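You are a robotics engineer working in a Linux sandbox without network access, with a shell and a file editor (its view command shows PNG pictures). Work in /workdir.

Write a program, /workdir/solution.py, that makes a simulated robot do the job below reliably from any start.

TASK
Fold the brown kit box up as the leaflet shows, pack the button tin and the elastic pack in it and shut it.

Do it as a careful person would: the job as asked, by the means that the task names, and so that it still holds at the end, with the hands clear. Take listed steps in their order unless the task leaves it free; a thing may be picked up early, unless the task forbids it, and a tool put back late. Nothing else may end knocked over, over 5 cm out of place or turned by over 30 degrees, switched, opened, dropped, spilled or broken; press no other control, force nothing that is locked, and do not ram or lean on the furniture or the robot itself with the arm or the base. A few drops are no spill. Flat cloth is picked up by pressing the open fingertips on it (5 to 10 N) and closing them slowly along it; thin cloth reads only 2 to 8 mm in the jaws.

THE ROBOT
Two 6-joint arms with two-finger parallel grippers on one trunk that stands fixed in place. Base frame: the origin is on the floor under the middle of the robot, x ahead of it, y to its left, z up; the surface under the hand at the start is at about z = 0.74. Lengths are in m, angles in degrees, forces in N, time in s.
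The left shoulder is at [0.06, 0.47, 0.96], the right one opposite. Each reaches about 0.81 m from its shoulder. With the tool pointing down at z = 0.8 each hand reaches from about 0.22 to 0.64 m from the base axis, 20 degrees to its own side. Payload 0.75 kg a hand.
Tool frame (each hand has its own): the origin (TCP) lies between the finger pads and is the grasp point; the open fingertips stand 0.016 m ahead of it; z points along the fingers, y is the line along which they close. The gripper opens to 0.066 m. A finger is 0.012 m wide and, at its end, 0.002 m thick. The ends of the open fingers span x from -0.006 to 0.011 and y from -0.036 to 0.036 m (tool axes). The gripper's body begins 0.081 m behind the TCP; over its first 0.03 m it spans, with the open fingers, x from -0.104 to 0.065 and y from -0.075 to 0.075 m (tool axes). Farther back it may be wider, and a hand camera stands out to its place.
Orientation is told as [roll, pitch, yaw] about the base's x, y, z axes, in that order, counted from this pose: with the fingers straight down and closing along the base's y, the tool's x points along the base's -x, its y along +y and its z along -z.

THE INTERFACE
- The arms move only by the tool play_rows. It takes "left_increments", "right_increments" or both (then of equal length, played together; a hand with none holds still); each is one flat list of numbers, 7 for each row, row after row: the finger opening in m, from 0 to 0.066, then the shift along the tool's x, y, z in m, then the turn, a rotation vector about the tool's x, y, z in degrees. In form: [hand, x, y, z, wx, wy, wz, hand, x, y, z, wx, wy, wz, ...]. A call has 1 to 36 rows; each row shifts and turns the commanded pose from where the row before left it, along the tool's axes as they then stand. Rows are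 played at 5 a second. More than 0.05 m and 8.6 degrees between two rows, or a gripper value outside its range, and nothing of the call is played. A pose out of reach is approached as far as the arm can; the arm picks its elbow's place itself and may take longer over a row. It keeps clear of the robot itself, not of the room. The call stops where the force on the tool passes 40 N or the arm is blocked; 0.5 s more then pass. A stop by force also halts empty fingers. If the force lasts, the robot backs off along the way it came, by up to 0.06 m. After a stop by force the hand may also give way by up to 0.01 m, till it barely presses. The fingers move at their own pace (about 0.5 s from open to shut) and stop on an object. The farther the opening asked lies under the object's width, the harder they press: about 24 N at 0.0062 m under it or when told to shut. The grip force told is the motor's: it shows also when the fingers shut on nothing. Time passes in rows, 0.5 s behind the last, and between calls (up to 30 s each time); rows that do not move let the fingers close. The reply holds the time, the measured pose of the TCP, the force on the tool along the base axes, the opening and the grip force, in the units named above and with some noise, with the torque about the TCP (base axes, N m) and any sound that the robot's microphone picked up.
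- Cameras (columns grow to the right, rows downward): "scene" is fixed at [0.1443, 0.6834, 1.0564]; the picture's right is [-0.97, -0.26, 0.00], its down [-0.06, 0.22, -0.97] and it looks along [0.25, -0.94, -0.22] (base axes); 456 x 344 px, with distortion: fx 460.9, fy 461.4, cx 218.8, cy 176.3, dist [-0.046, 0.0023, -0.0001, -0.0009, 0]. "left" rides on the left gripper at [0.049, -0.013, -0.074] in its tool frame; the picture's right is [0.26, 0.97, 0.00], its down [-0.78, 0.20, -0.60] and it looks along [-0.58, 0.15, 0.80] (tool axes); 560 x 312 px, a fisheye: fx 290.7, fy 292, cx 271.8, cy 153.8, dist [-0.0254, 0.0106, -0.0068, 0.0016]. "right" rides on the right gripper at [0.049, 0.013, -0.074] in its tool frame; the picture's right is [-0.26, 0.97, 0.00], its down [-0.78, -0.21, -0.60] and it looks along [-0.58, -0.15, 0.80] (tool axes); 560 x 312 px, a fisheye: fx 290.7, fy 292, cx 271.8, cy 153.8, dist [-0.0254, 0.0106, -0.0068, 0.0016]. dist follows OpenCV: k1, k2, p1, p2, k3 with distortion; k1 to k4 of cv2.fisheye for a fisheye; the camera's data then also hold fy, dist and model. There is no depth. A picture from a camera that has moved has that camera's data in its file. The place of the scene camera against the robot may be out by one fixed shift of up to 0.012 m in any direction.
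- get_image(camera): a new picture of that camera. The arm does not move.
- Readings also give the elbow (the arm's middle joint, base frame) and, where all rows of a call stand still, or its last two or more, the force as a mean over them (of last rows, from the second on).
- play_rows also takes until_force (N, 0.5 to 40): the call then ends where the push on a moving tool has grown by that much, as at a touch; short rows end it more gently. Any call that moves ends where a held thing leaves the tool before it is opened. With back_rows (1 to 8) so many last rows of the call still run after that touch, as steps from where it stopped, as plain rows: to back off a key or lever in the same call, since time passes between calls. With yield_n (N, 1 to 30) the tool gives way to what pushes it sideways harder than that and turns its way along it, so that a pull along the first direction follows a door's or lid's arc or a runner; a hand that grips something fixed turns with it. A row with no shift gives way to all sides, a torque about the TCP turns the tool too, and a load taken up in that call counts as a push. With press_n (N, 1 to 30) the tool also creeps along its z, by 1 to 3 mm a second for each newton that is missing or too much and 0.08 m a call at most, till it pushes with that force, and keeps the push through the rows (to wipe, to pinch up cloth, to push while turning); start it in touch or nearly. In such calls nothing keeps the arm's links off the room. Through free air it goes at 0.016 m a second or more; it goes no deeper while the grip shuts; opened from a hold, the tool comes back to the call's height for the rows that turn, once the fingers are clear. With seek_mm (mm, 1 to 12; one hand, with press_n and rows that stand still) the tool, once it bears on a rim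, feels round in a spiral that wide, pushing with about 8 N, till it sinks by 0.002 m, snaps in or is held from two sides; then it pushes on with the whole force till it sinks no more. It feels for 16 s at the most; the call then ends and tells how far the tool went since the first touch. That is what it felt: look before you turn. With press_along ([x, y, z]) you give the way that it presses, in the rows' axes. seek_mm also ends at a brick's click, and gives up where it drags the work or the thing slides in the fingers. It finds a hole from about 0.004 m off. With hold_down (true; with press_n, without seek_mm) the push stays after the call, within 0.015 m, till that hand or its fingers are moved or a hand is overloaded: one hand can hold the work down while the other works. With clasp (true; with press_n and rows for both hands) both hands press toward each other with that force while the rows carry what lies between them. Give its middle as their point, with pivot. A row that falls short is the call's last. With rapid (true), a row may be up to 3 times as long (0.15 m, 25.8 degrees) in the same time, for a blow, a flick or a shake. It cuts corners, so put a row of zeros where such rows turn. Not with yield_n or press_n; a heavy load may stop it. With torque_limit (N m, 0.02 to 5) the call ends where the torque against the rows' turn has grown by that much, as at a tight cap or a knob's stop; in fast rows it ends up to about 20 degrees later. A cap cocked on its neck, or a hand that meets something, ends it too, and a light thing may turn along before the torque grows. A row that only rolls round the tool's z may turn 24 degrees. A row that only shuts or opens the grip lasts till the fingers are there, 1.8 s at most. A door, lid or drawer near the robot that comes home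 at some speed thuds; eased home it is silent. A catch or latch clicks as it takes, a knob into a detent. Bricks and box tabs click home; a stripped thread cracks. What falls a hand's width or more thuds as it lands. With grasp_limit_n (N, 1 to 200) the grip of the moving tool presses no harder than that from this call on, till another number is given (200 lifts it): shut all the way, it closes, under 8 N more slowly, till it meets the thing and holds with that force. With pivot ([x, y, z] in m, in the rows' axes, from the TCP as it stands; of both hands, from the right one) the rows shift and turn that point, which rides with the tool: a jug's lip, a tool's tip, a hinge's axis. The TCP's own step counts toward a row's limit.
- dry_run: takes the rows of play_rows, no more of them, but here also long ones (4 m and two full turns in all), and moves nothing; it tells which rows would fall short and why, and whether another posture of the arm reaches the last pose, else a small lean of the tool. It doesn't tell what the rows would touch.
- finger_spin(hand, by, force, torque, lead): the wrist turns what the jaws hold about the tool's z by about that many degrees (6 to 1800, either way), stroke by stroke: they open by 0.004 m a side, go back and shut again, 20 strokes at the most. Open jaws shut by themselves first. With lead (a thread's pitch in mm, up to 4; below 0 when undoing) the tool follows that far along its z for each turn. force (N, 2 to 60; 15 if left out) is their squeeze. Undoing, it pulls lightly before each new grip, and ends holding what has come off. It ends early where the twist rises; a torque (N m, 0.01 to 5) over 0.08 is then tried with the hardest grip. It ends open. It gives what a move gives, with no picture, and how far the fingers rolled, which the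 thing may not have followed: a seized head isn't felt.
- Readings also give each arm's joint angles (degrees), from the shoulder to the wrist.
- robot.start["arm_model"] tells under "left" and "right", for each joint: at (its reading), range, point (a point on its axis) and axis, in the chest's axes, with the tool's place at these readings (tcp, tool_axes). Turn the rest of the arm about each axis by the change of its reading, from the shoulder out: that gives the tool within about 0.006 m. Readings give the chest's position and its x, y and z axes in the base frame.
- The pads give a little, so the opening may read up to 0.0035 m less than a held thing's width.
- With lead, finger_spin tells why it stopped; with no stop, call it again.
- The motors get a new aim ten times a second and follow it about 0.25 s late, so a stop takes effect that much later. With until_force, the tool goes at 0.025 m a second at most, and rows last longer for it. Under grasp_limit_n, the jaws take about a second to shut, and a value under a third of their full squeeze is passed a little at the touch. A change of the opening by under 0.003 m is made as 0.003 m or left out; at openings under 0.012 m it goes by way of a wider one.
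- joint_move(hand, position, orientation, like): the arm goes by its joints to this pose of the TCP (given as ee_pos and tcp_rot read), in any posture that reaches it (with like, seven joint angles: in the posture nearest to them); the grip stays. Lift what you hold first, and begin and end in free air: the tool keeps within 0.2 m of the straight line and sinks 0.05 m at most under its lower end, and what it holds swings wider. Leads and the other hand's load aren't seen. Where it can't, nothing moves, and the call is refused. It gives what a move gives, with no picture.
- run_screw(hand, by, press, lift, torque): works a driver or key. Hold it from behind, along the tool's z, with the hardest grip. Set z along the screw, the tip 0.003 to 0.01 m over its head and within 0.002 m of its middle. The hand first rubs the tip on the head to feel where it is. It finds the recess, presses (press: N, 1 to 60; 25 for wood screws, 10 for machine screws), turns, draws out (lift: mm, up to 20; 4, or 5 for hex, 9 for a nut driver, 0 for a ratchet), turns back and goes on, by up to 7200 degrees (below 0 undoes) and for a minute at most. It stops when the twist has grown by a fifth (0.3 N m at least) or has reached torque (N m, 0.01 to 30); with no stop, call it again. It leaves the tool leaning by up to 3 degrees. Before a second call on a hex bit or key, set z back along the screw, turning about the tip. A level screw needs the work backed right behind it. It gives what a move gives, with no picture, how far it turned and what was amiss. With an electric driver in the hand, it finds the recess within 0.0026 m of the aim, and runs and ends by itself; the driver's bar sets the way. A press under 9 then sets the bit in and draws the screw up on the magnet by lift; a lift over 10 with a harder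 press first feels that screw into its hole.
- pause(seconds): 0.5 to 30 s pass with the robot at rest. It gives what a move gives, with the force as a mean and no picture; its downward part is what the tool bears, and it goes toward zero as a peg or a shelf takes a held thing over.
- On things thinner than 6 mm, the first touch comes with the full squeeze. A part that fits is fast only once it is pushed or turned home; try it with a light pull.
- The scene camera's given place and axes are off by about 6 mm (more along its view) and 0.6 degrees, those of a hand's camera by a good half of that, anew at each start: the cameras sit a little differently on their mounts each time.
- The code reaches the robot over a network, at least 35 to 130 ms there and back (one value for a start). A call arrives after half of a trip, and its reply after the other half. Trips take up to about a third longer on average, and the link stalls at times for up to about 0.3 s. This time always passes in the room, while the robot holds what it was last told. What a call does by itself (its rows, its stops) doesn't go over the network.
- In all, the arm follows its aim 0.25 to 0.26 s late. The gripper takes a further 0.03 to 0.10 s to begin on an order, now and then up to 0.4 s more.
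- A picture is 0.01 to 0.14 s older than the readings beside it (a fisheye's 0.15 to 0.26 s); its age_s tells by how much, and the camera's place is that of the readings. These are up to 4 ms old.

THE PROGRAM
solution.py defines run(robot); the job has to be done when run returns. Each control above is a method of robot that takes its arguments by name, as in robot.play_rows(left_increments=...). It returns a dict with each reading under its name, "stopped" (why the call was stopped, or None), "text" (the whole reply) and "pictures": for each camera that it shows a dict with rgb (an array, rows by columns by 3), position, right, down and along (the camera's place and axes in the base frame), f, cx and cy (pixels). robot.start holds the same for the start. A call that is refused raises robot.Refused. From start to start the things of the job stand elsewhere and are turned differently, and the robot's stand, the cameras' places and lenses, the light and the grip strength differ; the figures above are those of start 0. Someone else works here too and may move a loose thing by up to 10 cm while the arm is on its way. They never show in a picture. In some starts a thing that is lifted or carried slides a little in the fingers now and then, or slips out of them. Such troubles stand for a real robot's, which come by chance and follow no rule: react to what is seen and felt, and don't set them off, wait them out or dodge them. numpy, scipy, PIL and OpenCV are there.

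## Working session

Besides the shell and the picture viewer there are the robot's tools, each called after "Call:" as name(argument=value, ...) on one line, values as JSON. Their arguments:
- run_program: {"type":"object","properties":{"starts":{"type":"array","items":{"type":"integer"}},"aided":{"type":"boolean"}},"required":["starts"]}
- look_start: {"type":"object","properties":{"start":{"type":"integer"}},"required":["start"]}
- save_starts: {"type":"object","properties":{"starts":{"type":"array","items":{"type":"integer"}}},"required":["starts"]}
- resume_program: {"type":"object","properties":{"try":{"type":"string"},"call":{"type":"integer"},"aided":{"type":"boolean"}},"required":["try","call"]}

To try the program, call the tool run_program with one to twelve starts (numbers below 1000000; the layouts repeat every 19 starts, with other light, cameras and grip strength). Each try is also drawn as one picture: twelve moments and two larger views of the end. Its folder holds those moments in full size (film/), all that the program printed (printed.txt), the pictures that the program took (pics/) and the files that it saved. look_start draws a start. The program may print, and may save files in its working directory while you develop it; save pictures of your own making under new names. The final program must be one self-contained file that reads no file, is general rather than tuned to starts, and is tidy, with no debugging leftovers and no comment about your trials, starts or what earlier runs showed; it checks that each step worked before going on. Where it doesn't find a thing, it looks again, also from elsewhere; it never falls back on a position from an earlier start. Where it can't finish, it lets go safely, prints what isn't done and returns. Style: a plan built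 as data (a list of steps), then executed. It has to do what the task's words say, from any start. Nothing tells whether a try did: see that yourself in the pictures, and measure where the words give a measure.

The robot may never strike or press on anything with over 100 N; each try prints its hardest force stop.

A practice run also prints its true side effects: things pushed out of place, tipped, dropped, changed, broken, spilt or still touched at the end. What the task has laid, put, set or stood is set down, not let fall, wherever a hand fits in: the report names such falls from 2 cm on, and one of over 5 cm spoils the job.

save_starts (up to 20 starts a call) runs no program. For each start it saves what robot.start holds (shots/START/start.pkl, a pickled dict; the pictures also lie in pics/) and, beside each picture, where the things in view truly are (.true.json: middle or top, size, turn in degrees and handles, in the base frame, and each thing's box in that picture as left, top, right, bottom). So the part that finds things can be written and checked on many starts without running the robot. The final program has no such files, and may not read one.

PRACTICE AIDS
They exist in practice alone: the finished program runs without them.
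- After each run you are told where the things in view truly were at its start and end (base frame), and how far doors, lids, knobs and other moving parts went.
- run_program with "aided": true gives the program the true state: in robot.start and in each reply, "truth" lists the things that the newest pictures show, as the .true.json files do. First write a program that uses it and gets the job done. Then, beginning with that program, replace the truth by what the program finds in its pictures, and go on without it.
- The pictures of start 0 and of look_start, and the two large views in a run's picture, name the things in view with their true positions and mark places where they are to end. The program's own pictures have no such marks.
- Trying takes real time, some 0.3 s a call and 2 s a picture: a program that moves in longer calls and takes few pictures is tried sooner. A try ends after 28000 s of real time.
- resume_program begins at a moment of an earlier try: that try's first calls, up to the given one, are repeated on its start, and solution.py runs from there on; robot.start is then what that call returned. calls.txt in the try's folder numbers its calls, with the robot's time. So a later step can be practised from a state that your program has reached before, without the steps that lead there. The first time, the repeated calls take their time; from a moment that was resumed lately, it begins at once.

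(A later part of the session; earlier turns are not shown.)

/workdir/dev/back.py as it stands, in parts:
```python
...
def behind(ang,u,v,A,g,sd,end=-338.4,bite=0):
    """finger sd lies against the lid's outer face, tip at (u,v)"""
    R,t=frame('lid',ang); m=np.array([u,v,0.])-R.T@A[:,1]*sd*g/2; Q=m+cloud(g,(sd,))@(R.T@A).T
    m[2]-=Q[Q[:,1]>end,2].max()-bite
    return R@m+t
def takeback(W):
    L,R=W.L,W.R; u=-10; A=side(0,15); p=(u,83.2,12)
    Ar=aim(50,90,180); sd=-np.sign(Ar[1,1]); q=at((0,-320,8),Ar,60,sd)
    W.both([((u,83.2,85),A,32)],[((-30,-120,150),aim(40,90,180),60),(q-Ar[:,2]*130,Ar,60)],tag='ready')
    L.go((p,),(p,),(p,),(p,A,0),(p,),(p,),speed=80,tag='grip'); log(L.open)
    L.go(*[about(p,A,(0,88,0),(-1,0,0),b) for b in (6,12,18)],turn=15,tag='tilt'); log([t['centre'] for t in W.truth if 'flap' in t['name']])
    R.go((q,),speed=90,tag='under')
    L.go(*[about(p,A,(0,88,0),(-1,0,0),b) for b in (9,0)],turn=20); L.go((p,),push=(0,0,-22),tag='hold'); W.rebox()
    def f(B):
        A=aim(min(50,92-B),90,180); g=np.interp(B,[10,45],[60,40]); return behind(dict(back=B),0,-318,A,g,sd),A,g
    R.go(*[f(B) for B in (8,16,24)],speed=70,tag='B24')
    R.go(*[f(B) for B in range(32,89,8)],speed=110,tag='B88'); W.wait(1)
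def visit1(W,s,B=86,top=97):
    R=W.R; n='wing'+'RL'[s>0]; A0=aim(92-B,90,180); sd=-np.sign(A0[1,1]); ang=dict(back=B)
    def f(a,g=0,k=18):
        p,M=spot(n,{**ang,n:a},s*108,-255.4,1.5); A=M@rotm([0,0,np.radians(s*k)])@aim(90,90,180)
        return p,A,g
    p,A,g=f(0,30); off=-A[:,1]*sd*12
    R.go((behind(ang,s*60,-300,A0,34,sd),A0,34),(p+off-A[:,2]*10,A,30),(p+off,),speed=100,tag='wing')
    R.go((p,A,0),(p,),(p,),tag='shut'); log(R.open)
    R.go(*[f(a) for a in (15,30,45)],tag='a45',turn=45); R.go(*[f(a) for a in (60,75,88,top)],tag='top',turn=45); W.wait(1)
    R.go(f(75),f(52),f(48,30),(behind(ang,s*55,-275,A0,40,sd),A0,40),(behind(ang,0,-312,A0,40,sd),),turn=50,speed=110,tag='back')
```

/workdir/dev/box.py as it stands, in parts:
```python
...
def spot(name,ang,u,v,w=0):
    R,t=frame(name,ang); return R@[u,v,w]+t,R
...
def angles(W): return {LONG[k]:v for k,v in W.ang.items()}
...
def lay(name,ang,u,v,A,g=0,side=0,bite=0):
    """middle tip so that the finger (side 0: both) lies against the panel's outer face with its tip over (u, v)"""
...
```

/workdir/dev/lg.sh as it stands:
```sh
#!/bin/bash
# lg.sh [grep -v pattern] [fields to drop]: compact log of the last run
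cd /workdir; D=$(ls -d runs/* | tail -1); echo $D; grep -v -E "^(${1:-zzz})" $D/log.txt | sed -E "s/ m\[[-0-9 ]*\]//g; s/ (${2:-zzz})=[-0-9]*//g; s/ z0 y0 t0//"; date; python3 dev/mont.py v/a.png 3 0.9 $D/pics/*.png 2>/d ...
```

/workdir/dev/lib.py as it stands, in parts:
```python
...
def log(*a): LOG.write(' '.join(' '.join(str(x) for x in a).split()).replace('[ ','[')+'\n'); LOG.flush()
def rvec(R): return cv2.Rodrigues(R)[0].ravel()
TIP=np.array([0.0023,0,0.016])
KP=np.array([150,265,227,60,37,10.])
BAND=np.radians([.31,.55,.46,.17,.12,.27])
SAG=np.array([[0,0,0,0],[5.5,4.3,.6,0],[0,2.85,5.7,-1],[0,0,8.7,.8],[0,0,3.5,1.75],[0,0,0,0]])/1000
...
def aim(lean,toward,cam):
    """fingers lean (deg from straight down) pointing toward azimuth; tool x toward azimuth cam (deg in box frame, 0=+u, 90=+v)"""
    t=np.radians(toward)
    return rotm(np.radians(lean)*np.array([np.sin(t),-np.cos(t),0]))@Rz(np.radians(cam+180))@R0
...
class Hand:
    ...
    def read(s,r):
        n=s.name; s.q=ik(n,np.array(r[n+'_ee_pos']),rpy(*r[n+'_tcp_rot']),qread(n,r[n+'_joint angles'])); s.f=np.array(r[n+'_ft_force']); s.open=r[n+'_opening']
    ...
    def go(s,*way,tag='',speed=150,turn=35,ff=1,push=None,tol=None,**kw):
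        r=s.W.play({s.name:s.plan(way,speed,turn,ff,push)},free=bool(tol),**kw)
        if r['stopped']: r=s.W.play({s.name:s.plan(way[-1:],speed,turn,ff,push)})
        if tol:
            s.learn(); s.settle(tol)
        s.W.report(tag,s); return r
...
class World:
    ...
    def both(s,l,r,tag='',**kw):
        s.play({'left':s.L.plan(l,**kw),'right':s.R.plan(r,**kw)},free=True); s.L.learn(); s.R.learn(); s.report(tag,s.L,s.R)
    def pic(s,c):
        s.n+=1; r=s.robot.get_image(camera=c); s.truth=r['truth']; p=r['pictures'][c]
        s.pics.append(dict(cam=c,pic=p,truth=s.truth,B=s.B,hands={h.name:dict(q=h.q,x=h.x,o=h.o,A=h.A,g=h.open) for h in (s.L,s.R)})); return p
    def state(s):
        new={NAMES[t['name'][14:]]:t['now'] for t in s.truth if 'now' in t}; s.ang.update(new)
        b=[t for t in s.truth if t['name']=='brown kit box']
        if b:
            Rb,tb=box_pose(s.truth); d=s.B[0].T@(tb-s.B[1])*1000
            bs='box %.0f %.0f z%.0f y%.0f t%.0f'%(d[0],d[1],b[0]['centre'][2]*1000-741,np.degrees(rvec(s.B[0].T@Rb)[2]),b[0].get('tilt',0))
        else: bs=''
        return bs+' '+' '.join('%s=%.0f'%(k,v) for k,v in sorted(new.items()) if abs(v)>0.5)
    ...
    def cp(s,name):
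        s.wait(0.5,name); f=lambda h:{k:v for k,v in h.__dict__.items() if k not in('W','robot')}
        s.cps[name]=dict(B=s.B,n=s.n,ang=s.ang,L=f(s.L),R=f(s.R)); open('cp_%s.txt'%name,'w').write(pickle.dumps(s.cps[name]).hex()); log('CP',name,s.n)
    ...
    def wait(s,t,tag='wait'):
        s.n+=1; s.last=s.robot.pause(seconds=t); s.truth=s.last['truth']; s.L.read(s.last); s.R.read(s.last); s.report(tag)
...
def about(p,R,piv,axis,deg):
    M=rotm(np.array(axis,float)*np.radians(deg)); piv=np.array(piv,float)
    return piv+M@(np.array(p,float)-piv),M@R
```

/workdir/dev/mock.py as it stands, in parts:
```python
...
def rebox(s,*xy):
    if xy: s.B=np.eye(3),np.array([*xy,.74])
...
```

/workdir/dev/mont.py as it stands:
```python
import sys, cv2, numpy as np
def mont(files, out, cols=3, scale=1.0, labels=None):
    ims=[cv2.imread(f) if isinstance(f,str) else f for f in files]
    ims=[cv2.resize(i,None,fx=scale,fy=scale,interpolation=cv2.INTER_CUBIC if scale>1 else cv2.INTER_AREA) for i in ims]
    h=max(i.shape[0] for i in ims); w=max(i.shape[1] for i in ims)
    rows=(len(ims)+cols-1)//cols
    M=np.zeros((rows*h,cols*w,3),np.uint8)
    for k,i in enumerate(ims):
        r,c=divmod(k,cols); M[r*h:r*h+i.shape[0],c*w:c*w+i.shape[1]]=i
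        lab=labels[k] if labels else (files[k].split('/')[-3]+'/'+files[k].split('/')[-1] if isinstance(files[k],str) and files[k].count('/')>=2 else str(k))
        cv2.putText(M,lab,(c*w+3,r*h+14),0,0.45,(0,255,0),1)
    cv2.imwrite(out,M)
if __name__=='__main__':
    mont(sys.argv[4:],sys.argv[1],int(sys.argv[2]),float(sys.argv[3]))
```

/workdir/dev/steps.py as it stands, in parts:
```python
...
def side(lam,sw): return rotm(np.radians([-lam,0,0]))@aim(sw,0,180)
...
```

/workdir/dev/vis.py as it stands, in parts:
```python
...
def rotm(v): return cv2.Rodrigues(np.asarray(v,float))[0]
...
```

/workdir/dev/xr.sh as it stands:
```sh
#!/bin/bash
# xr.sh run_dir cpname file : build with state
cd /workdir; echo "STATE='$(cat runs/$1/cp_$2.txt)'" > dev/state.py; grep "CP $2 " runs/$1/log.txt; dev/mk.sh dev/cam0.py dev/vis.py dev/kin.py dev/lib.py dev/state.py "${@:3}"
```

```bash
cd /workdir; dev/lg.sh 'TEXT .*joints' 'beL|beR|sL|sR|feR|feL|F|T|I'
```

```text
runs/059_start6
ready l[-9 84 85] e[1 1 0] f[5 -13 0] r[-2 -400 118] e[-2 0 4] f[-6 6 2] box 0 0 wL=1
grip l[-12 86 10] e[-2 3 -2] f[-4 9 4] box -1 2 wL=1
0.0084
tilt l[-11 88 10] e[-1 1 -3] f[4 -11 -2] box 1 5 z25 y1 t17 B=-2 Lid=-1
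[[0.365, -0.443, 0.849]]
under r[-2 -303 31] e[-2 -2 0] f[0 -2 2] box 1 5 z26 y1 t17 wL=1
hold l[-9 86 10] e[1 3 -2] f[-2 6 20] box 2 2 z2 y1 t1 Fl=3 Lid=14 wL=1
B24 r[-2 -285 110] e[-2 -1 -1] f[5 -4 -6] box 0 0 z3 y0 t2 Fl=3 Lid=28 wL=1
B88 r[-2 -77 230] e[-2 -1 -4] f[-6 -6 -3] box 0 0 z1 y0 t0 B=-1 Lid=17 wL=1
wait box 0 0 z1 y0 t0 B=-1 Lid=17 wL=1
up box 0 0 z1 y0 t0 B=-1 Lid=17 wL=1
CP up 287
wing r[106 -86 176] e[-2 1 6] f[6 3 2] box 0 0 z1 y0 t0 Fl=1 Lid=17 wL=1
shut r[106 -100 167] e[-2 -2 -3] f[8 5 -1] box 0 0 z1 y0 t0 Fl=1 Lid=17 wL=1
0.0
a45 r[101 -89 168] e[-2 -2 -3] f[8 6 -1] box 0 0 z1 y0 t0 Fl=1 Lid=17 wL=1
top r[88 -84 169] e[-2 -2 -2] f[11 8 -1] box 0 0 z1 y0 t0 Fl=1 Lid=17 wL=1
wait box 0 0 z1 y0 t0 Fl=1 Lid=17 wL=1
back r[-1 -86 226] e[-1 -2 -3] f[8 5 2] box 0 0 z1 y0 t0 Lid=17 wL=1
wing r[-109 -87 167] e[-1 -1 -4] f[-1 1 4] box 0 0 z1 y0 t0 Fl=1 Lid=17
shut r[-109 -98 168] e[-1 0 -2] f[2 8 -1] box 0 0 z1 y0 t0 Fl=1 Lid=17
0.0
a45 r[-105 -89 167] e[-2 -2 -4] f[-5 -7 -2] box 0 0 z1 y0 t0 Fl=1 Lid=17
top r[-92 -84 168] e[-2 -1 -3] f[-3 -2 0] box 0 0 z1 y0 t0 Fl=1 Lid=17
wait box 0 0 z1 y0 t0 Fl=1 Lid=17
back r[-3 -83 226] e[-3 1 -2] f[-8 -4 -3] box 0 0 z1 y0 t0 Lid=17 wL=1
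v1 box 0 0 z1 y0 t0 Lid=17 wL=1
CP v1 311
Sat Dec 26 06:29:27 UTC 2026
```

```bash
cd /workdir
python3 - <<'E'
s=open('/workdir/dev/back.py').read()
s=s.replace("""    W.both([((u,83.2,85),A,32)],[((-30,-120,150),aim(40,90,180),60),(q-Ar[:,2]*130,Ar,60)],tag='ready')
    L.go((p,),(p,),(p,),(p,A,0),(p,),(p,),speed=80,tag='grip'); log(L.open)
    L.go(*[about(p,A,(0,88,0),(-1,0,0),b) for b in (6,12,18)],turn=15,tag='tilt')""","""    R.go(((-30,-130,130),aim(40,90,180),60),(q-Ar[:,2]*130,Ar,60),tag='ready'); L.go((p,),push=(0,0,0))
    L.go(*[about(p,A,(0,88,0),(-1,0,0),b) for b in (5,10)],turn=15,tag='tilt')""").replace("for b in (9,0)","for b in (5,0)")
s=s.replace("def takeback(W):","""def gripfront(W):
    L=W.L; u=-10; A=side(0,15); p=(u,83.2,12)
    L.go(((u,83.2,85),A,32)); L.go((p,),(p,),(p,),(p,A,0),(p,),(p,),speed=80,tag='grip'); log(L.open); L.go((p,),push=(0,0,-22),tag='hold'); W.rebox()
def reear(W,s,top=160):
    h=W.R; e=-1; A=aim(45,90,-90); sd=int(np.sign(A[0,1])*s); g=56; n='bear'+'RL'[s>0]; ang=angles(W)
    f=lambda a,bite=2:(lay(n,{**ang,n:a},s*109,e*(83.2+(45 if a<60 else 40)),A,g,sd,bite=bite),)
    h.go((f(60)[0]+[0,-10,70],A,g)); h.go(f(60),*[f(a) for a in (75,90,105,120,135,148,top)],tag='ear',speed=70)
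    W.wait(4)
    h.go(f(135),f(110),f(85),f(68),(f(68)[0]+[0,10*e,65],),tag='back',speed=100)
def takeback(W):""")
s=s.replace("speed=70,tag='B24')","speed=70,tag='B24'); assert W.ang['B']>15")
open('/workdir/dev/back.py','w').write(s)
E
cat > dev/e17.py <<'E'
def run(robot):
    W=World(robot); L,R=W.L,W.R; W.rebox()
    R.go(((-30,-30,110),)); gripfront(W); reear(W,-1); reear(W,1); W.cp('reear')
    takeback(W); W.cp('up'); visit1(W,1); visit1(W,-1); W.pic('scene'); W.cp('v1')
E
dev/xr.sh 058_start6 front dev/box.py dev/steps.py dev/back.py dev/e17.py; python3 dev/mock.py
```

```text
CP front 269
grip l q4>72 D<0.591 low95 5s q5<73; hold l q4>72 D<0.581 low95 1s q5<73; ear ; back ; ear ; back ; ready ; tilt l q4>53 D<0.581 low82 2s q5<75; under ; hold l q4>57 D<0.581 low85 2s q5<75; B24 ; B88 ; wing ; shut ; a45 ; top ; back ; wing ; shut ; a45 ; top ; back ; mock ok
```

Call:
resume_program(try="058_start6", call=269, aided=true)

```text
start 6: the program crashed; ended at 421 s after 37 calls; force stops 0; side effects: kit box front is still touched; kit box inner is still touched; kit box flap is still touched; picture: runs/060_start6/film.png
truly, at the start (base frame, m): brown kit box middle [0.377, -0.12, 0.741], turned 161.0 degrees; button tin middle [0.428, 0.218, 0.755], turned 29.0 degrees; brown kit box inside top [0.377, -0.122, 0.743], turned 161.0 degrees; elastic pack middle [0.393, 0.294, 0.755], turned 20.0 degrees; notions tray middle [0.411, 0.256, 0.746], turned 25.0 degrees; brown kit box right side middle [0.262, -0.082, 0.741], turned to 0.0 degrees (shut 90.0, open 0.0); brown kit box front wall middle [0.412, -0.015, 0.741], turned to -0.0 degrees (shut 90.0, open 0.0); brown kit box right front ear middle [0.298, 0.025, 0.741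], turned to -0.0 degrees (shut 90.0, open 0.0); brown kit box wall top middle [0.421, 0.011, 0.741], turned to -0.0 degrees (shut 90.0, open 0.0); brown kit box back wall middle [0.342, -0.226, 0.741], turned to -0.0 degrees (shut 90.0, open 0.0); brown kit box inner wall middle [0.43, 0.037, 0.741], turned to -0.0 degrees (shut 90.0, open 0.0); brown kit box right back ear middle [0.227, -0.187, 0.741], turned to 0.0 degrees (shut 90.0, open 0.0); brown kit box left side middle [0.492, -0.159, 0.741], turned to 0.0 degrees (shut 90.0, open 0.0); brown kit box left front ear middle [0.528, -0.052, 0.741], turned to -0.0 degrees (shut 90.0, open 0.0); brown kit box left back ear middle [0.457, -0.264, 0.741], turned to 0.0 degrees (shut 90.0, open 0.0); brown kit box lid middle [0.308, -0.326, 0.741], turned to -0.0 degrees (shut 90.0, open 0.0)
truly, at the end (base frame, m): brown kit box middle [0.351, -0.137, 0.743], turned -178.0 degrees; button tin middle [0.428, 0.218, 0.755], turned 29.0 degrees; brown kit box inside top [0.351, -0.139, 0.744], turned -178.0 degrees; elastic pack middle [0.393, 0.294, 0.755], turned 20.0 degrees; brown kit box inner wall middle [0.347, -0.057, 0.766], turned to 89.9 degrees (shut 90.0, open 0.0); brown kit box front wall middle [0.347, -0.05, 0.766], turned to 90.5 degrees (shut 90.0, open 0.0); brown kit box wall top middle [0.347, -0.053, 0.79], turned to 90.8 degrees (shut 90.0, open 0.0); brown kit box lid flap middle [0.363, -0.435, 0.837], turned to 1.6 degrees (shut 90.0, open 0.0); brown kit box right front ear middle [0.28, -0.056, 0.766], turned to 89.9 degrees (shut 90.0, open 0.0); brown kit box left front ear middle [0.414, -0.05, 0.766], turned to 89.9 degrees (shut 90.0, open 0.0); brown kit box lid middle [0.359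, -0.344, 0.792], turned to 11.6 degrees (shut 90.0, open 0.0); brown kit box right side middle [0.254, -0.141, 0.768], turned to 90.2 degrees (shut 90.0, open 0.0); brown kit box left side middle [0.447, -0.132, 0.768], turned to 89.3 degrees (shut 90.0, open 0.0); brown kit box left lid wing middle [0.47, -0.342, 0.794], turned to 0.9 degrees (shut 90.0, open 0.0); brown kit box right lid wing middle [0.249, -0.352, 0.794], turned to 0.4 degrees (shut 90.0, open 0.0); brown kit box right back ear middle [0.285, -0.22, 0.769], turned to 95.1 degrees (shut 90.0, open 0.0)
truly, parts that move: brown kit box right side turns from 90 (shut) to 0 (open) degrees: 0 at the start, 0 to 90.3 on the way, 90.2 at the end; brown kit box front wall turns from 90 (shut) to 0 (open) degrees: -0 at the start, -0 to 90.5 on the way, 90.5 at the end; brown kit box right front ear turns from 90 (shut) to 0 (open) degrees: -0 at the start, -0 to 89.9 on the way, 89.9 at the end; brown kit box wall top turns from 90 (shut) to 0 (open) degrees: -0 at the start, -0 to 90.9 on the way, 90.8 at the end; brown kit box back wall turns from 90 (shut) to 0 (open) degrees: -0 at the start, -1.7 to 0.3 on the way, -1.7 at the end; brown kit box inner wall turns from 90 (shut) to 0 (open) degrees: -0 at the start, -0 to 89.9 on the way, 89.9 at the end; brown kit box right back ear turns from 90 (shut) to 0 (open) degrees: 0 at the start, 0 to 163.2 on the way, 95.1 at the end; brown kit box left side turns from 90 (shut) to 0 (open) degrees: 0 at the start, 0 to 90.4 on the way, 89.3 at the end
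Traceback (most recent call last):
  File "solution.py", line 479, in run
    takeback(W); W.cp('up'); visit1(W,1); visit1(W,-1); W.pic('scene'); W.cp('v1')
    ~~~~~~~~^^^
  File "solution.py", line 464, in takeback
    R.go(*[f(B) for B in (8,16,24)],speed=70,tag='B24'); assert W.ang['B']>15
                                                                ^^^^^^^^^^^^^
AssertionError
```

```bash
cd /workdir; dev/lg.sh 'TEXT .*joints' 'feR|feL|F|T|I'
```

```text
runs/060_start6
grip l[-11 85 11] e[-1 2 -1] f[0 0 5] box 0 2 beL=82 beR=79 sL=90 sR=90 wL=1
0.0084
hold l[-10 86 11] e[0 2 -1] f[-2 7 25] box 0 2 beL=82 beR=79 sL=90 sR=90 wL=1
ear r[-45 -52 12] e[2 -4 -2] f[7 0 -5] box 0 0 beL=82 beR=163 sL=90 sR=90 wL=1
wait box -1 0 beL=82 beR=163 sL=90 sR=90 wL=1
back r[-35 -112 77] e[-3 -1 -2] f[4 2 -6] box -1 0 beL=82 beR=95 sL=90 sR=90 wL=1
ear r[46 -52 11] e[-1 -3 -2] f[-11 -6 6] box -1 0 beL=172 beR=95 sL=90 sR=90 wL=1
wait box 0 0 beL=172 beR=95 sL=89 sR=90 wL=1
back r[29 -112 77] e[-3 -1 -2] f[6 3 -6] box 0 0 beL=100 beR=95 sL=89 sR=90 wL=1
reear box 0 0 beL=100 beR=95 sL=89 sR=90 wL=1
CP reear 292
ready r[-1 -400 118] e[-1 0 4] f[-7 4 2] box 0 0 beL=100 beR=95 sL=89 sR=90 wL=1
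tilt l[-10 86 11] e[0 1 -1] f[6 -14 -2] box 0 2 z14 y1 t9 B=-2 Lid=-1 beL=100 beR=95 sL=89 sR=90 wL=1
[[0.364, -0.453, 0.796]]
under r[-1 -302 33] e[-1 -1 2] f[2 -2 3] box 0 2 z14 y1 t9 Lid=-1 beL=100 beR=95 sL=89 sR=90 wL=1
hold l[-9 86 12] e[1 2 0] f[-3 9 21] box 2 2 z1 y0 t0 Lid=3 beL=100 beR=95 sL=89 sR=90 wL=1
B24 r[-2 -283 111] e[-2 0 0] f[5 -2 -5] box 0 0 z2 y0 t1 Fl=2 Lid=12 beL=100 beR=95 sL=89 sR=90 wL=1
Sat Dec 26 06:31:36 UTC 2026
```

```bash
cd /workdir
python3 - <<'E'
s=open('/workdir/dev/lib.py').read()
s=s.replace("; s.ang.update(new)\n","""
        ld=[t for t in s.truth if t['name']=='brown kit box lid']
        if ld and 'B' not in new:
            d=s.B[0].T@(np.array(ld[0]['centre'])-ld[0]['pivot']); new['B']=np.degrees(np.arctan2(d[2],-d[1]))-new['Lid']
        s.ang.update(new)
""")
open('/workdir/dev/lib.py','w').write(s)
s=open('/workdir/dev/back.py').read()
s=s.replace("; assert W.ang['B']>15","; R.go(f(32),f(40),speed=90,tag='B40'); assert W.ang['B']>25").replace("range(32,89,8)","range(48,89,8)")
open('/workdir/dev/back.py','w').write(s)
E
cat > dev/e17.py <<'E'
def run(robot):
    W=World(robot); L,R=W.L,W.R; W.rebox()
    takeback(W); W.pic('scene'); W.cp('up'); visit1(W,1); visit1(W,-1); W.pic('scene'); W.cp('v1')
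E
dev/xr.sh 060_start6 reear dev/box.py dev/steps.py dev/back.py dev/e17.py
```

```text
CP reear 292
```

Call:
resume_program(try="060_start6", call=292, aided=true)

```text
start 6: the program ran to its end; ended at 464 s after 45 calls; force stops 0; side effects: kit box front is still touched; kit box inner is still touched; picture: runs/061_start6/film.png
truly, at the start (base frame, m): brown kit box middle [0.377, -0.12, 0.741], turned 161.0 degrees; button tin middle [0.428, 0.218, 0.755], turned 29.0 degrees; brown kit box inside top [0.377, -0.122, 0.743], turned 161.0 degrees; elastic pack middle [0.393, 0.294, 0.755], turned 20.0 degrees; notions tray middle [0.411, 0.256, 0.746], turned 25.0 degrees; brown kit box right side middle [0.262, -0.082, 0.741], turned to 0.0 degrees (shut 90.0, open 0.0); brown kit box front wall middle [0.412, -0.015, 0.741], turned to -0.0 degrees (shut 90.0, open 0.0); brown kit box right front ear middle [0.298, 0.025, 0.741], turned to -0.0 degrees (shut 90.0, open 0.0); brown kit box wall top middle [0.421, 0.011, 0.741], turned to -0.0 degrees (shut 90.0, open 0.0); brown kit box back wall middle [0.342, -0.226, 0.741], turned to -0.0 degrees (shut 90.0, open 0.0); brown kit box inner wall middle [0.43, 0.037, 0.741], turned to -0.0 degrees (shut 90.0, open 0.0); brown kit box right back ear middle [0.227, -0.187, 0.741], turned to 0.0 degrees (shut 90.0, open 0.0); brown kit box left side middle [0.492, -0.159, 0.741], turned to 0.0 degrees (shut 90.0, open 0.0); brown kit box left front ear middle [0.528, -0.052, 0.741], turned to -0.0 degrees (shut 90.0, open 0.0); brown kit box left back ear middle [0.457, -0.264, 0.741], turned to 0.0 degrees (shut 90.0, open 0.0); brown kit box lid middle [0.308, -0.326,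 0.741], turned to -0.0 degrees (shut 90.0, open 0.0)
truly, at the end (base frame, m): brown kit box middle [0.333, -0.143, 0.741], turned 177.0 degrees; button tin middle [0.428, 0.218, 0.755], turned 29.0 degrees; brown kit box inside top [0.333, -0.145, 0.743], turned 177.0 degrees; elastic pack middle [0.393, 0.294, 0.755], turned 20.0 degrees; brown kit box inner wall middle [0.338, -0.063, 0.766], turned to 89.7 degrees (shut 90.0, open 0.0); brown kit box front wall middle [0.338, -0.057, 0.766], turned to 90.0 degrees (shut 90.0, open 0.0); brown kit box wall top middle [0.338, -0.06, 0.79], turned to 90.9 degrees (shut 90.0, open 0.0); brown kit box right front ear middle [0.271, -0.056, 0.766], turned to 89.6 degrees (shut 90.0, open 0.0); brown kit box right side middle [0.237, -0.137, 0.766], turned to 90.2 degrees (shut 90.0, open 0.0); brown kit box left side middle [0.43, -0.149, 0.766], turned to 89.3 degrees (shut 90.0, open 0.0); brown kit box right back ear middle [0.26, -0.22, 0.766], turned to 95.0 degrees (shut 90.0, open 0.0); brown kit box left back ear middle [0.398, -0.226, 0.766], turned to 100.0 degrees (shut 90.0, open 0.0); brown kit box back wall middle [0.327, -0.252, 0.753], turned to 27.1 degrees (shut 90.0, open 0.0); brown kit box left lid wing middle [0.424, -0.349, 0.815], turned to 55.3 degrees (shut 90.0, open 0.0); brown kit box lid middle [0.321, -0.347, 0.799], turned to -1.5 degrees (shut 90.0, open 0.0); brown kit box lid flap middle [0.315, -0.438, 0.843], turned to 1.0 degrees (shut 90.0, open 0.0)
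truly, parts that move: brown kit box right side turns from 90 (shut) to 0 (open) degrees: 0 at the start, 0 to 90.3 on the way, 90.2 at the end; brown kit box front wall turns from 90 (shut) to 0 (open) degrees: -0 at the start, -0 to 90.5 on the way, 90 at the end; brown kit box right front ear turns from 90 (shut) to 0 (open) degrees: -0 at the start, -0 to 89.9 on the way, 89.6 at the end; brown kit box wall top turns from 90 (shut) to 0 (open) degrees: -0 at the start, -0 to 90.9 on the way, 90.9 at the end; brown kit box back wall turns from 90 (shut) to 0 (open) degrees: -0 at the start, -1.8 to 82.8 on the way, 27.1 at the end; brown kit box inner wall turns from 90 (shut) to 0 (open) degrees: -0 at the start, -0 to 89.9 on the way, 89.7 at the end; brown kit box right back ear turns from 90 (shut) to 0 (open) degrees: 0 at the start, 0 to 163.2 on the way, 95 at the end; brown kit box left side turns from 90 (shut) to 0 (open) degrees: 0 at the start, 0 to 90.4 on the way, 89.3 at the end
```

```bash
cd /workdir; dev/lg.sh 'TEXT .*joints' 'feR|feL|F|T|I|sL|sR'
```

```text
runs/061_start6
ready r[-1 -400 118] e[-1 0 3] f[-5 5 2] box 0 0 beL=100 beR=95 wL=1
tilt l[-10 86 11] e[0 1 -2] f[6 -12 -1] box 0 2 z14 y0 t9 B=-2 Lid=-1 beL=100 beR=95 wL=1
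[[0.362, -0.453, 0.795]]
under r[-1 -302 32] e[-1 -1 1] f[1 -1 1] box 0 2 z14 y0 t9 B=8 Lid=-1 beL=100 beR=95 wL=1
hold l[-8 86 11] e[2 2 -1] f[1 0 21] box 2 2 z1 y1 t0 B=3 Lid=3 beL=100 beR=95 wL=1
B24 r[-3 -284 111] e[-3 0 0] f[7 -3 -5] box 0 0 z2 y0 t1 B=14 Fl=2 Lid=12 beL=100 beR=95 wL=1
B40 r[-2 -251 166] e[-2 0 0] f[5 -2 -5] box 0 0 z3 y-1 t1 B=28 Fl=2 Lid=14 beL=100 beR=95 wL=1
B88 r[-2 -78 232] e[-2 -2 -2] f[-7 -7 -4] box 0 0 z2 y-1 t1 B=77 Fl=2 Lid=12 beR=95 wL=1
wait box 0 0 z2 y-1 t1 B=78 Fl=2 Lid=11 beR=95 wL=1
up box 0 0 z2 y-1 t1 B=78 Fl=2 Lid=11 beR=95 wL=1
CP up 313
wing r[108 -88 180] e[0 -2 10] f[4 1 4] box 0 0 z1 y0 t0 B=81 Fl=1 Lid=7 beL=100 beR=95 wL=1
shut r[108 -100 179] e[0 -2 9] f[12 5 6] box 0 0 B=83 Fl=1 Lid=5 beL=100 beR=95 wL=1
0.0019
a45 r[103 -91 179] e[0 -4 8] f[11 5 9] box 0 0 B=80 Fl=1 Lid=7 beL=100 beR=95 wL=44
top r[89 -85 179] e[-1 -2 8] f[7 6 8] box 0 0 B=79 Fl=1 Lid=9 beL=100 beR=95 wL=96
wait box 0 0 B=79 Fl=1 Lid=9 beL=100 beR=95 wL=96
back r[-2 -84 227] e[-2 0 -1] f[9 5 1] box -18 -5 z0 y-7 t0 B=27 Fl=1 Lid=-1 beL=100 beR=95 wL=55
wing r[-108 -89 168] e[0 -2 -3] f[0 2 5] box -18 -5 z0 y-7 t0 B=27 Fl=1 Lid=-1 beL=100 beR=95
shut r[-109 -100 169] e[-1 -1 -1] f[2 8 0] box -18 -5 z0 y-7 t0 B=27 Fl=1 Lid=-1 beL=100 beR=95
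0.0
a45 r[-104 -88 168] e[-1 -1 -2] f[-5 -6 -2] box -18 -5 z0 y-7 t0 B=27 Fl=1 Lid=-1 beL=100 beR=95
top r[-91 -83 169] e[-1 -1 -2] f[-4 -5 -2] box -18 -5 z0 y-7 t0 B=27 Lid=-2 beL=100 beR=95 wL=55
wait box -18 -5 z0 y-7 t0 B=27 Lid=-2 beL=100 beR=95 wL=55
back r[-4 -83 228] e[-4 1 -1] f[-8 -5 -3] box -18 -5 z0 y-6 t0 B=27 Fl=1 Lid=-2 beL=100 beR=95 wL=55
v1 box -18 -5 z0 y-6 t0 B=27 Fl=1 Lid=-2 beL=100 beR=95 wL=55
CP v1 337
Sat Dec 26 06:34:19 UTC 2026
```

```bash
cd /workdir
python3 - <<'E'
s=open('/workdir/dev/back.py').read()
s=s[:s.index('def visit1')]+'''def visit1(W,s,B,captive,top=92):
    R=W.R; n='wing'+'RL'[s>0]; ang=dict(back=B)
    def f(a,g=0,k=8):
        p,M=spot(n,{**ang,n:a},s*113,-266,1.5); return p,M@rotm([0,0,np.radians(s*k)])@aim(90,90,180),g
    p,A,g=f(0); sd=-np.sign(A[1,1])
    if captive:
        A0=aim(92-B,90,180); off=-A[:,1]*sd*12
        R.go((behind(ang,s*70,-305,A0,34,sd),A0,34),(p+off-A[:,2]*10,A,30),(p+off,),speed=100,tag='wing')
    else:
        R.go((p-A[:,2]*95,A,62)); R.go((p,),speed=100,tag='wing')
    R.go((p,A,0),(p,),(p,),tag='shut'); log(R.open); assert R.open>.0005
    R.go(*[f(a) for a in (15,30,45,60,75,top)],tag='top',turn=45)
    p,A,g=f(50,16); R.go(f(70),f(50),(p,A,g),(p-A[:,2]*35,),(p-A[:,2]*95,),turn=50,speed=110,tag='back')
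def flap(W,B0,top=108):
    R=W.R
    def f(B,a,g=0):
        p,M=spot('flap',dict(back=B,flap=a),0,-309,1.5); return p,M@aim(90,90,180),g
    p,A,g=f(B0,0); R.go((p-A[:,2]*60,A,62)); R.go((p,),(p,),(p,A,0),(p,),(p,),speed=100,tag='shut'); log(R.open); assert R.open>.0005
    R.go(*[f(B0+(24-B0)*k/6,top*k/6) for k in range(1,7)],tag='top',turn=40); W.wait(1)
    p,A,g=f(32,55,30); R.go(f(28,80),f(32,55),(p,A,g),(p,),(p-A[:,2]*50,),turn=45,speed=100,tag='back')
def visit2(W,s,B0,top=158,dwell=8):
    R=W.R; u2=57; v=-222
    def pose(psi,g,B=0,du=0,up=0):
        A=rotm([0,-s*np.radians(psi),0])@aim(0,0,-90); p,M=spot('lid',dict(back=B),s*(u2+du),v,3.5+up); A=M@A
        return p+A[:,1]*np.sign(A[0,1])*s*g/2,A,g
    def f(a,depth):
        t=np.radians(a); r=39.7 if depth else 22; e=np.array([92+r*np.cos(t)+1.5*np.sin(t)-u2,r*np.sin(t)-1.5*np.cos(t)-1.5]); d=np.hypot(*e)
        return pose(np.degrees(np.arctan2(e[1],e[0])-np.arcsin(depth/d)),np.sqrt(d*d-depth*depth))
    R.go(pose(5,66,B0,16,75)); R.go(pose(5,66,B0,16),pose(5,66,B0*.6,14),pose(10,66,B0*.3,4),pose(14,66,3),speed=90,tag='low')
    R.go(pose(15,66),speed=40,push=(0,0,-20),tag='pin')
    for ks in (((62,12),(75,15),(90,18)),((105,18),(120,0)),((135,0),(148,0),(top,0))): R.go(*[w for k in ks for w in [f(*k)]*2],speed=40,turn=20,tag='a%d'%ks[-1][0])
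    W.wait(dwell)
    R.go(f(135,0),f(105,18),pose(22,64),speed=80); R.go(pose(22,64),push=(0,0,0)); R.go(pose(15,64,12),pose(10,64,24),pose(5,64,30,0,70),speed=100,tag='back')
'''
open('/workdir/dev/back.py','w').write(s)
E
cat > dev/e17.py <<'E'
def run(robot):
    W=World(robot); L,R=W.L,W.R; W.rebox()
    visit1(W,-1,86,True); W.pic('scene'); W.wait(.5); visit1(W,1,44,False); W.wait(.5); flap(W,42); W.pic('scene'); W.cp('v1')
    W.rebox(); visit2(W,1,38); W.pic('scene'); W.rebox(); visit2(W,-1,28); W.pic('scene'); W.cp('v2')
E
dev/xr.sh 061_start6 up dev/box.py dev/steps.py dev/back.py dev/e17.py; python3 dev/mock.py 1
```

```text
CP up 313
wing r q4>56 D<0.433 low263 2s q5<53; shut r q4>56 D<0.316 low262 1s q5<52; top r q4>57 D<0.378 low263 3s q5<141; back r q4>63 D<0.405 low269 3s q5<135; wing r q4>79 D<0.502 low128 4s q5<92; shut r q4>79 D<0.465 low128 1s q5<29; top r q4>65 D<0.464 low141 3s q5<117; back r q4>66 D<0.482 low149 3s q5<109; shut r q4>72 D<0.469 low159 4s q5<67; top r q4>54 D<0.368 low117 3s q5<52; back r q4>54 D<0.363 low138 3s q5<45; low r q4>26 D<0.511 low88 7s q5<60; pin r q4>22 D<0.362 low86 1s q5<65; LIMIT right [ 19.9  22.3 129.9 -69.5   8.2  -1.3] [  79.2 -222.    14.5]
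```

```bash
cd /workdir; cat dev/back.py; cat dev/e17.py
```

```text
def cloud(g,sides=(-1,1)):
    d=np.repeat(np.arange(0,80,2.),10); k=np.tile(np.repeat(np.linspace(0,1,5),2),40); o=np.tile([0,1],200)
    return np.concatenate([np.c_[(-4.9-.364*d)*(1-k)+(4.9+.23*d)*k,sd*(g/2+np.where(o,2+.364*d,.087*d)),-d] for sd in sides])
def behind(ang,u,v,A,g,sd,end=-338.4,bite=0):
    """finger sd lies against the lid's outer face, tip at (u,v)"""
    R,t=frame('lid',ang); m=np.array([u,v,0.])-R.T@A[:,1]*sd*g/2; Q=m+cloud(g,(sd,))@(R.T@A).T
    m[2]-=Q[Q[:,1]>end,2].max()-bite
    return R@m+t
def gripfront(W):
    L=W.L; u=-10; A=side(0,15); p=(u,83.2,12)
    L.go(((u,83.2,85),A,32)); L.go((p,),(p,),(p,),(p,A,0),(p,),(p,),speed=80,tag='grip'); log(L.open); L.go((p,),push=(0,0,-22),tag='hold'); W.rebox()
def reear(W,s,top=160):
    h=W.R; e=-1; A=aim(45,90,-90); sd=int(np.sign(A[0,1])*s); g=56; n='bear'+'RL'[s>0]; ang=angles(W)
    f=lambda a,bite=2:(lay(n,{**ang,n:a},s*109,e*(83.2+(45 if a<60 else 40)),A,g,sd,bite=bite),)
    h.go((f(60)[0]+[0,-10,70],A,g)); h.go(f(60),*[f(a) for a in (75,90,105,120,135,148,top)],tag='ear',speed=70)
    W.wait(4)
    h.go(f(135),f(110),f(85),f(68),(f(68)[0]+[0,10*e,65],),tag='back',speed=100)
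def takeback(W):
    L,R=W.L,W.R; u=-10; A=side(0,15); p=(u,83.2,12)
    Ar=aim(50,90,180); sd=-np.sign(Ar[1,1]); q=at((0,-320,8),Ar,60,sd)
    R.go(((-30,-130,130),aim(40,90,180),60),(q-Ar[:,2]*130,Ar,60),tag='ready'); L.go((p,),push=(0,0,0))
    L.go(*[about(p,A,(0,88,0),(-1,0,0),b) for b in (5,10)],turn=15,tag='tilt'); log([t['centre'] for t in W.truth if 'flap' in t['name']])
    R.go((q,),speed=90,tag='under')
    L.go(*[about(p,A,(0,88,0),(-1,0,0),b) for b in (5,0)],turn=20); L.go((p,),push=(0,0,-22),tag='hold'); W.rebox()
    def f(B):
        A=aim(min(50,92-B),90,180); g=np.interp(B,[10,45],[60,40]); return behind(dict(back=B),0,-318,A,g,sd),A,g
    R.go(*[f(B) for B in (8,16,24)],speed=70,tag='B24'); R.go(f(32),f(40),speed=90,tag='B40'); assert W.ang['B']>25
    R.go(*[f(B) for B in range(48,89,8)],speed=110,tag='B88'); W.wait(1)
def visit1(W,s,B,captive,top=92):
    R=W.R; n='wing'+'RL'[s>0]; ang=dict(back=B)
    def f(a,g=0,k=8):
        p,M=spot(n,{**ang,n:a},s*113,-266,1.5); return p,M@rotm([0,0,np.radians(s*k)])@aim(90,90,180),g
    p,A,g=f(0); sd=-np.sign(A[1,1])
    if captive:
        A0=aim(92-B,90,180); off=-A[:,1]*sd*12
        R.go((behind(ang,s*70,-305,A0,34,sd),A0,34),(p+off-A[:,2]*10,A,30),(p+off,),speed=100,tag='wing')
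    else:
        R.go((p-A[:,2]*95,A,62)); R.go((p,),speed=100,tag='wing')
    R.go((p,A,0),(p,),(p,),tag='shut'); log(R.open); assert R.open>.0005
    R.go(*[f(a) for a in (15,30,45,60,75,top)],tag='top',turn=45)
    p,A,g=f(50,16); R.go(f(70),f(50),(p,A,g),(p-A[:,2]*35,),(p-A[:,2]*95,),turn=50,speed=110,tag='back')
def flap(W,B0,top=108):
    R=W.R
    def f(B,a,g=0):
        p,M=spot('flap',dict(back=B,flap=a),0,-309,1.5); return p,M@aim(90,90,180),g
    p,A,g=f(B0,0); R.go((p-A[:,2]*60,A,62)); R.go((p,),(p,),(p,A,0),(p,),(p,),speed=100,tag='shut'); log(R.open); assert R.open>.0005
    R.go(*[f(B0+(24-B0)*k/6,top*k/6) for k in range(1,7)],tag='top',turn=40); W.wait(1)
    p,A,g=f(32,55,30); R.go(f(28,80),f(32,55),(p,A,g),(p,),(p-A[:,2]*50,),turn=45,speed=100,tag='back')
def visit2(W,s,B0,top=158,dwell=8):
    R=W.R; u2=57; v=-222
    def pose(psi,g,B=0,du=0,up=0):
        A=rotm([0,-s*np.radians(psi),0])@aim(0,0,-90); p,M=spot('lid',dict(back=B),s*(u2+du),v,3.5+up); A=M@A
        return p+A[:,1]*np.sign(A[0,1])*s*g/2,A,g
    def f(a,depth):
        t=np.radians(a); r=39.7 if depth else 22; e=np.array([92+r*np.cos(t)+1.5*np.sin(t)-u2,r*np.sin(t)-1.5*np.cos(t)-1.5]); d=np.hypot(*e)
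        return pose(np.degrees(np.arctan2(e[1],e[0])-np.arcsin(depth/d)),np.sqrt(d*d-depth*depth))
    R.go(pose(5,66,B0,16,75)); R.go(pose(5,66,B0,16),pose(5,66,B0*.6,14),pose(10,66,B0*.3,4),pose(14,66,3),speed=90,tag='low')
    R.go(pose(15,66),speed=40,push=(0,0,-20),tag='pin')
    for ks in (((62,12),(75,15),(90,18)),((105,18),(120,0)),((135,0),(148,0),(top,0))): R.go(*[w for k in ks for w in [f(*k)]*2],speed=40,turn=20,tag='a%d'%ks[-1][0])
    W.wait(dwell)
    R.go(f(135,0),f(105,18),pose(22,64),speed=80); R.go(pose(22,64),push=(0,0,0)); R.go(pose(15,64,12),pose(10,64,24),pose(5,64,30,0,70),speed=100,tag='back')
def run(robot):
    W=World(robot); L,R=W.L,W.R; W.rebox()
    visit1(W,-1,86,True); W.pic('scene'); W.wait(.5); visit1(W,1,44,False); W.wait(.5); flap(W,42); W.pic('scene'); W.cp('v1')
    W.rebox(); visit2(W,1,38); W.pic('scene'); W.rebox(); visit2(W,-1,28); W.pic('scene'); W.cp('v2')
```

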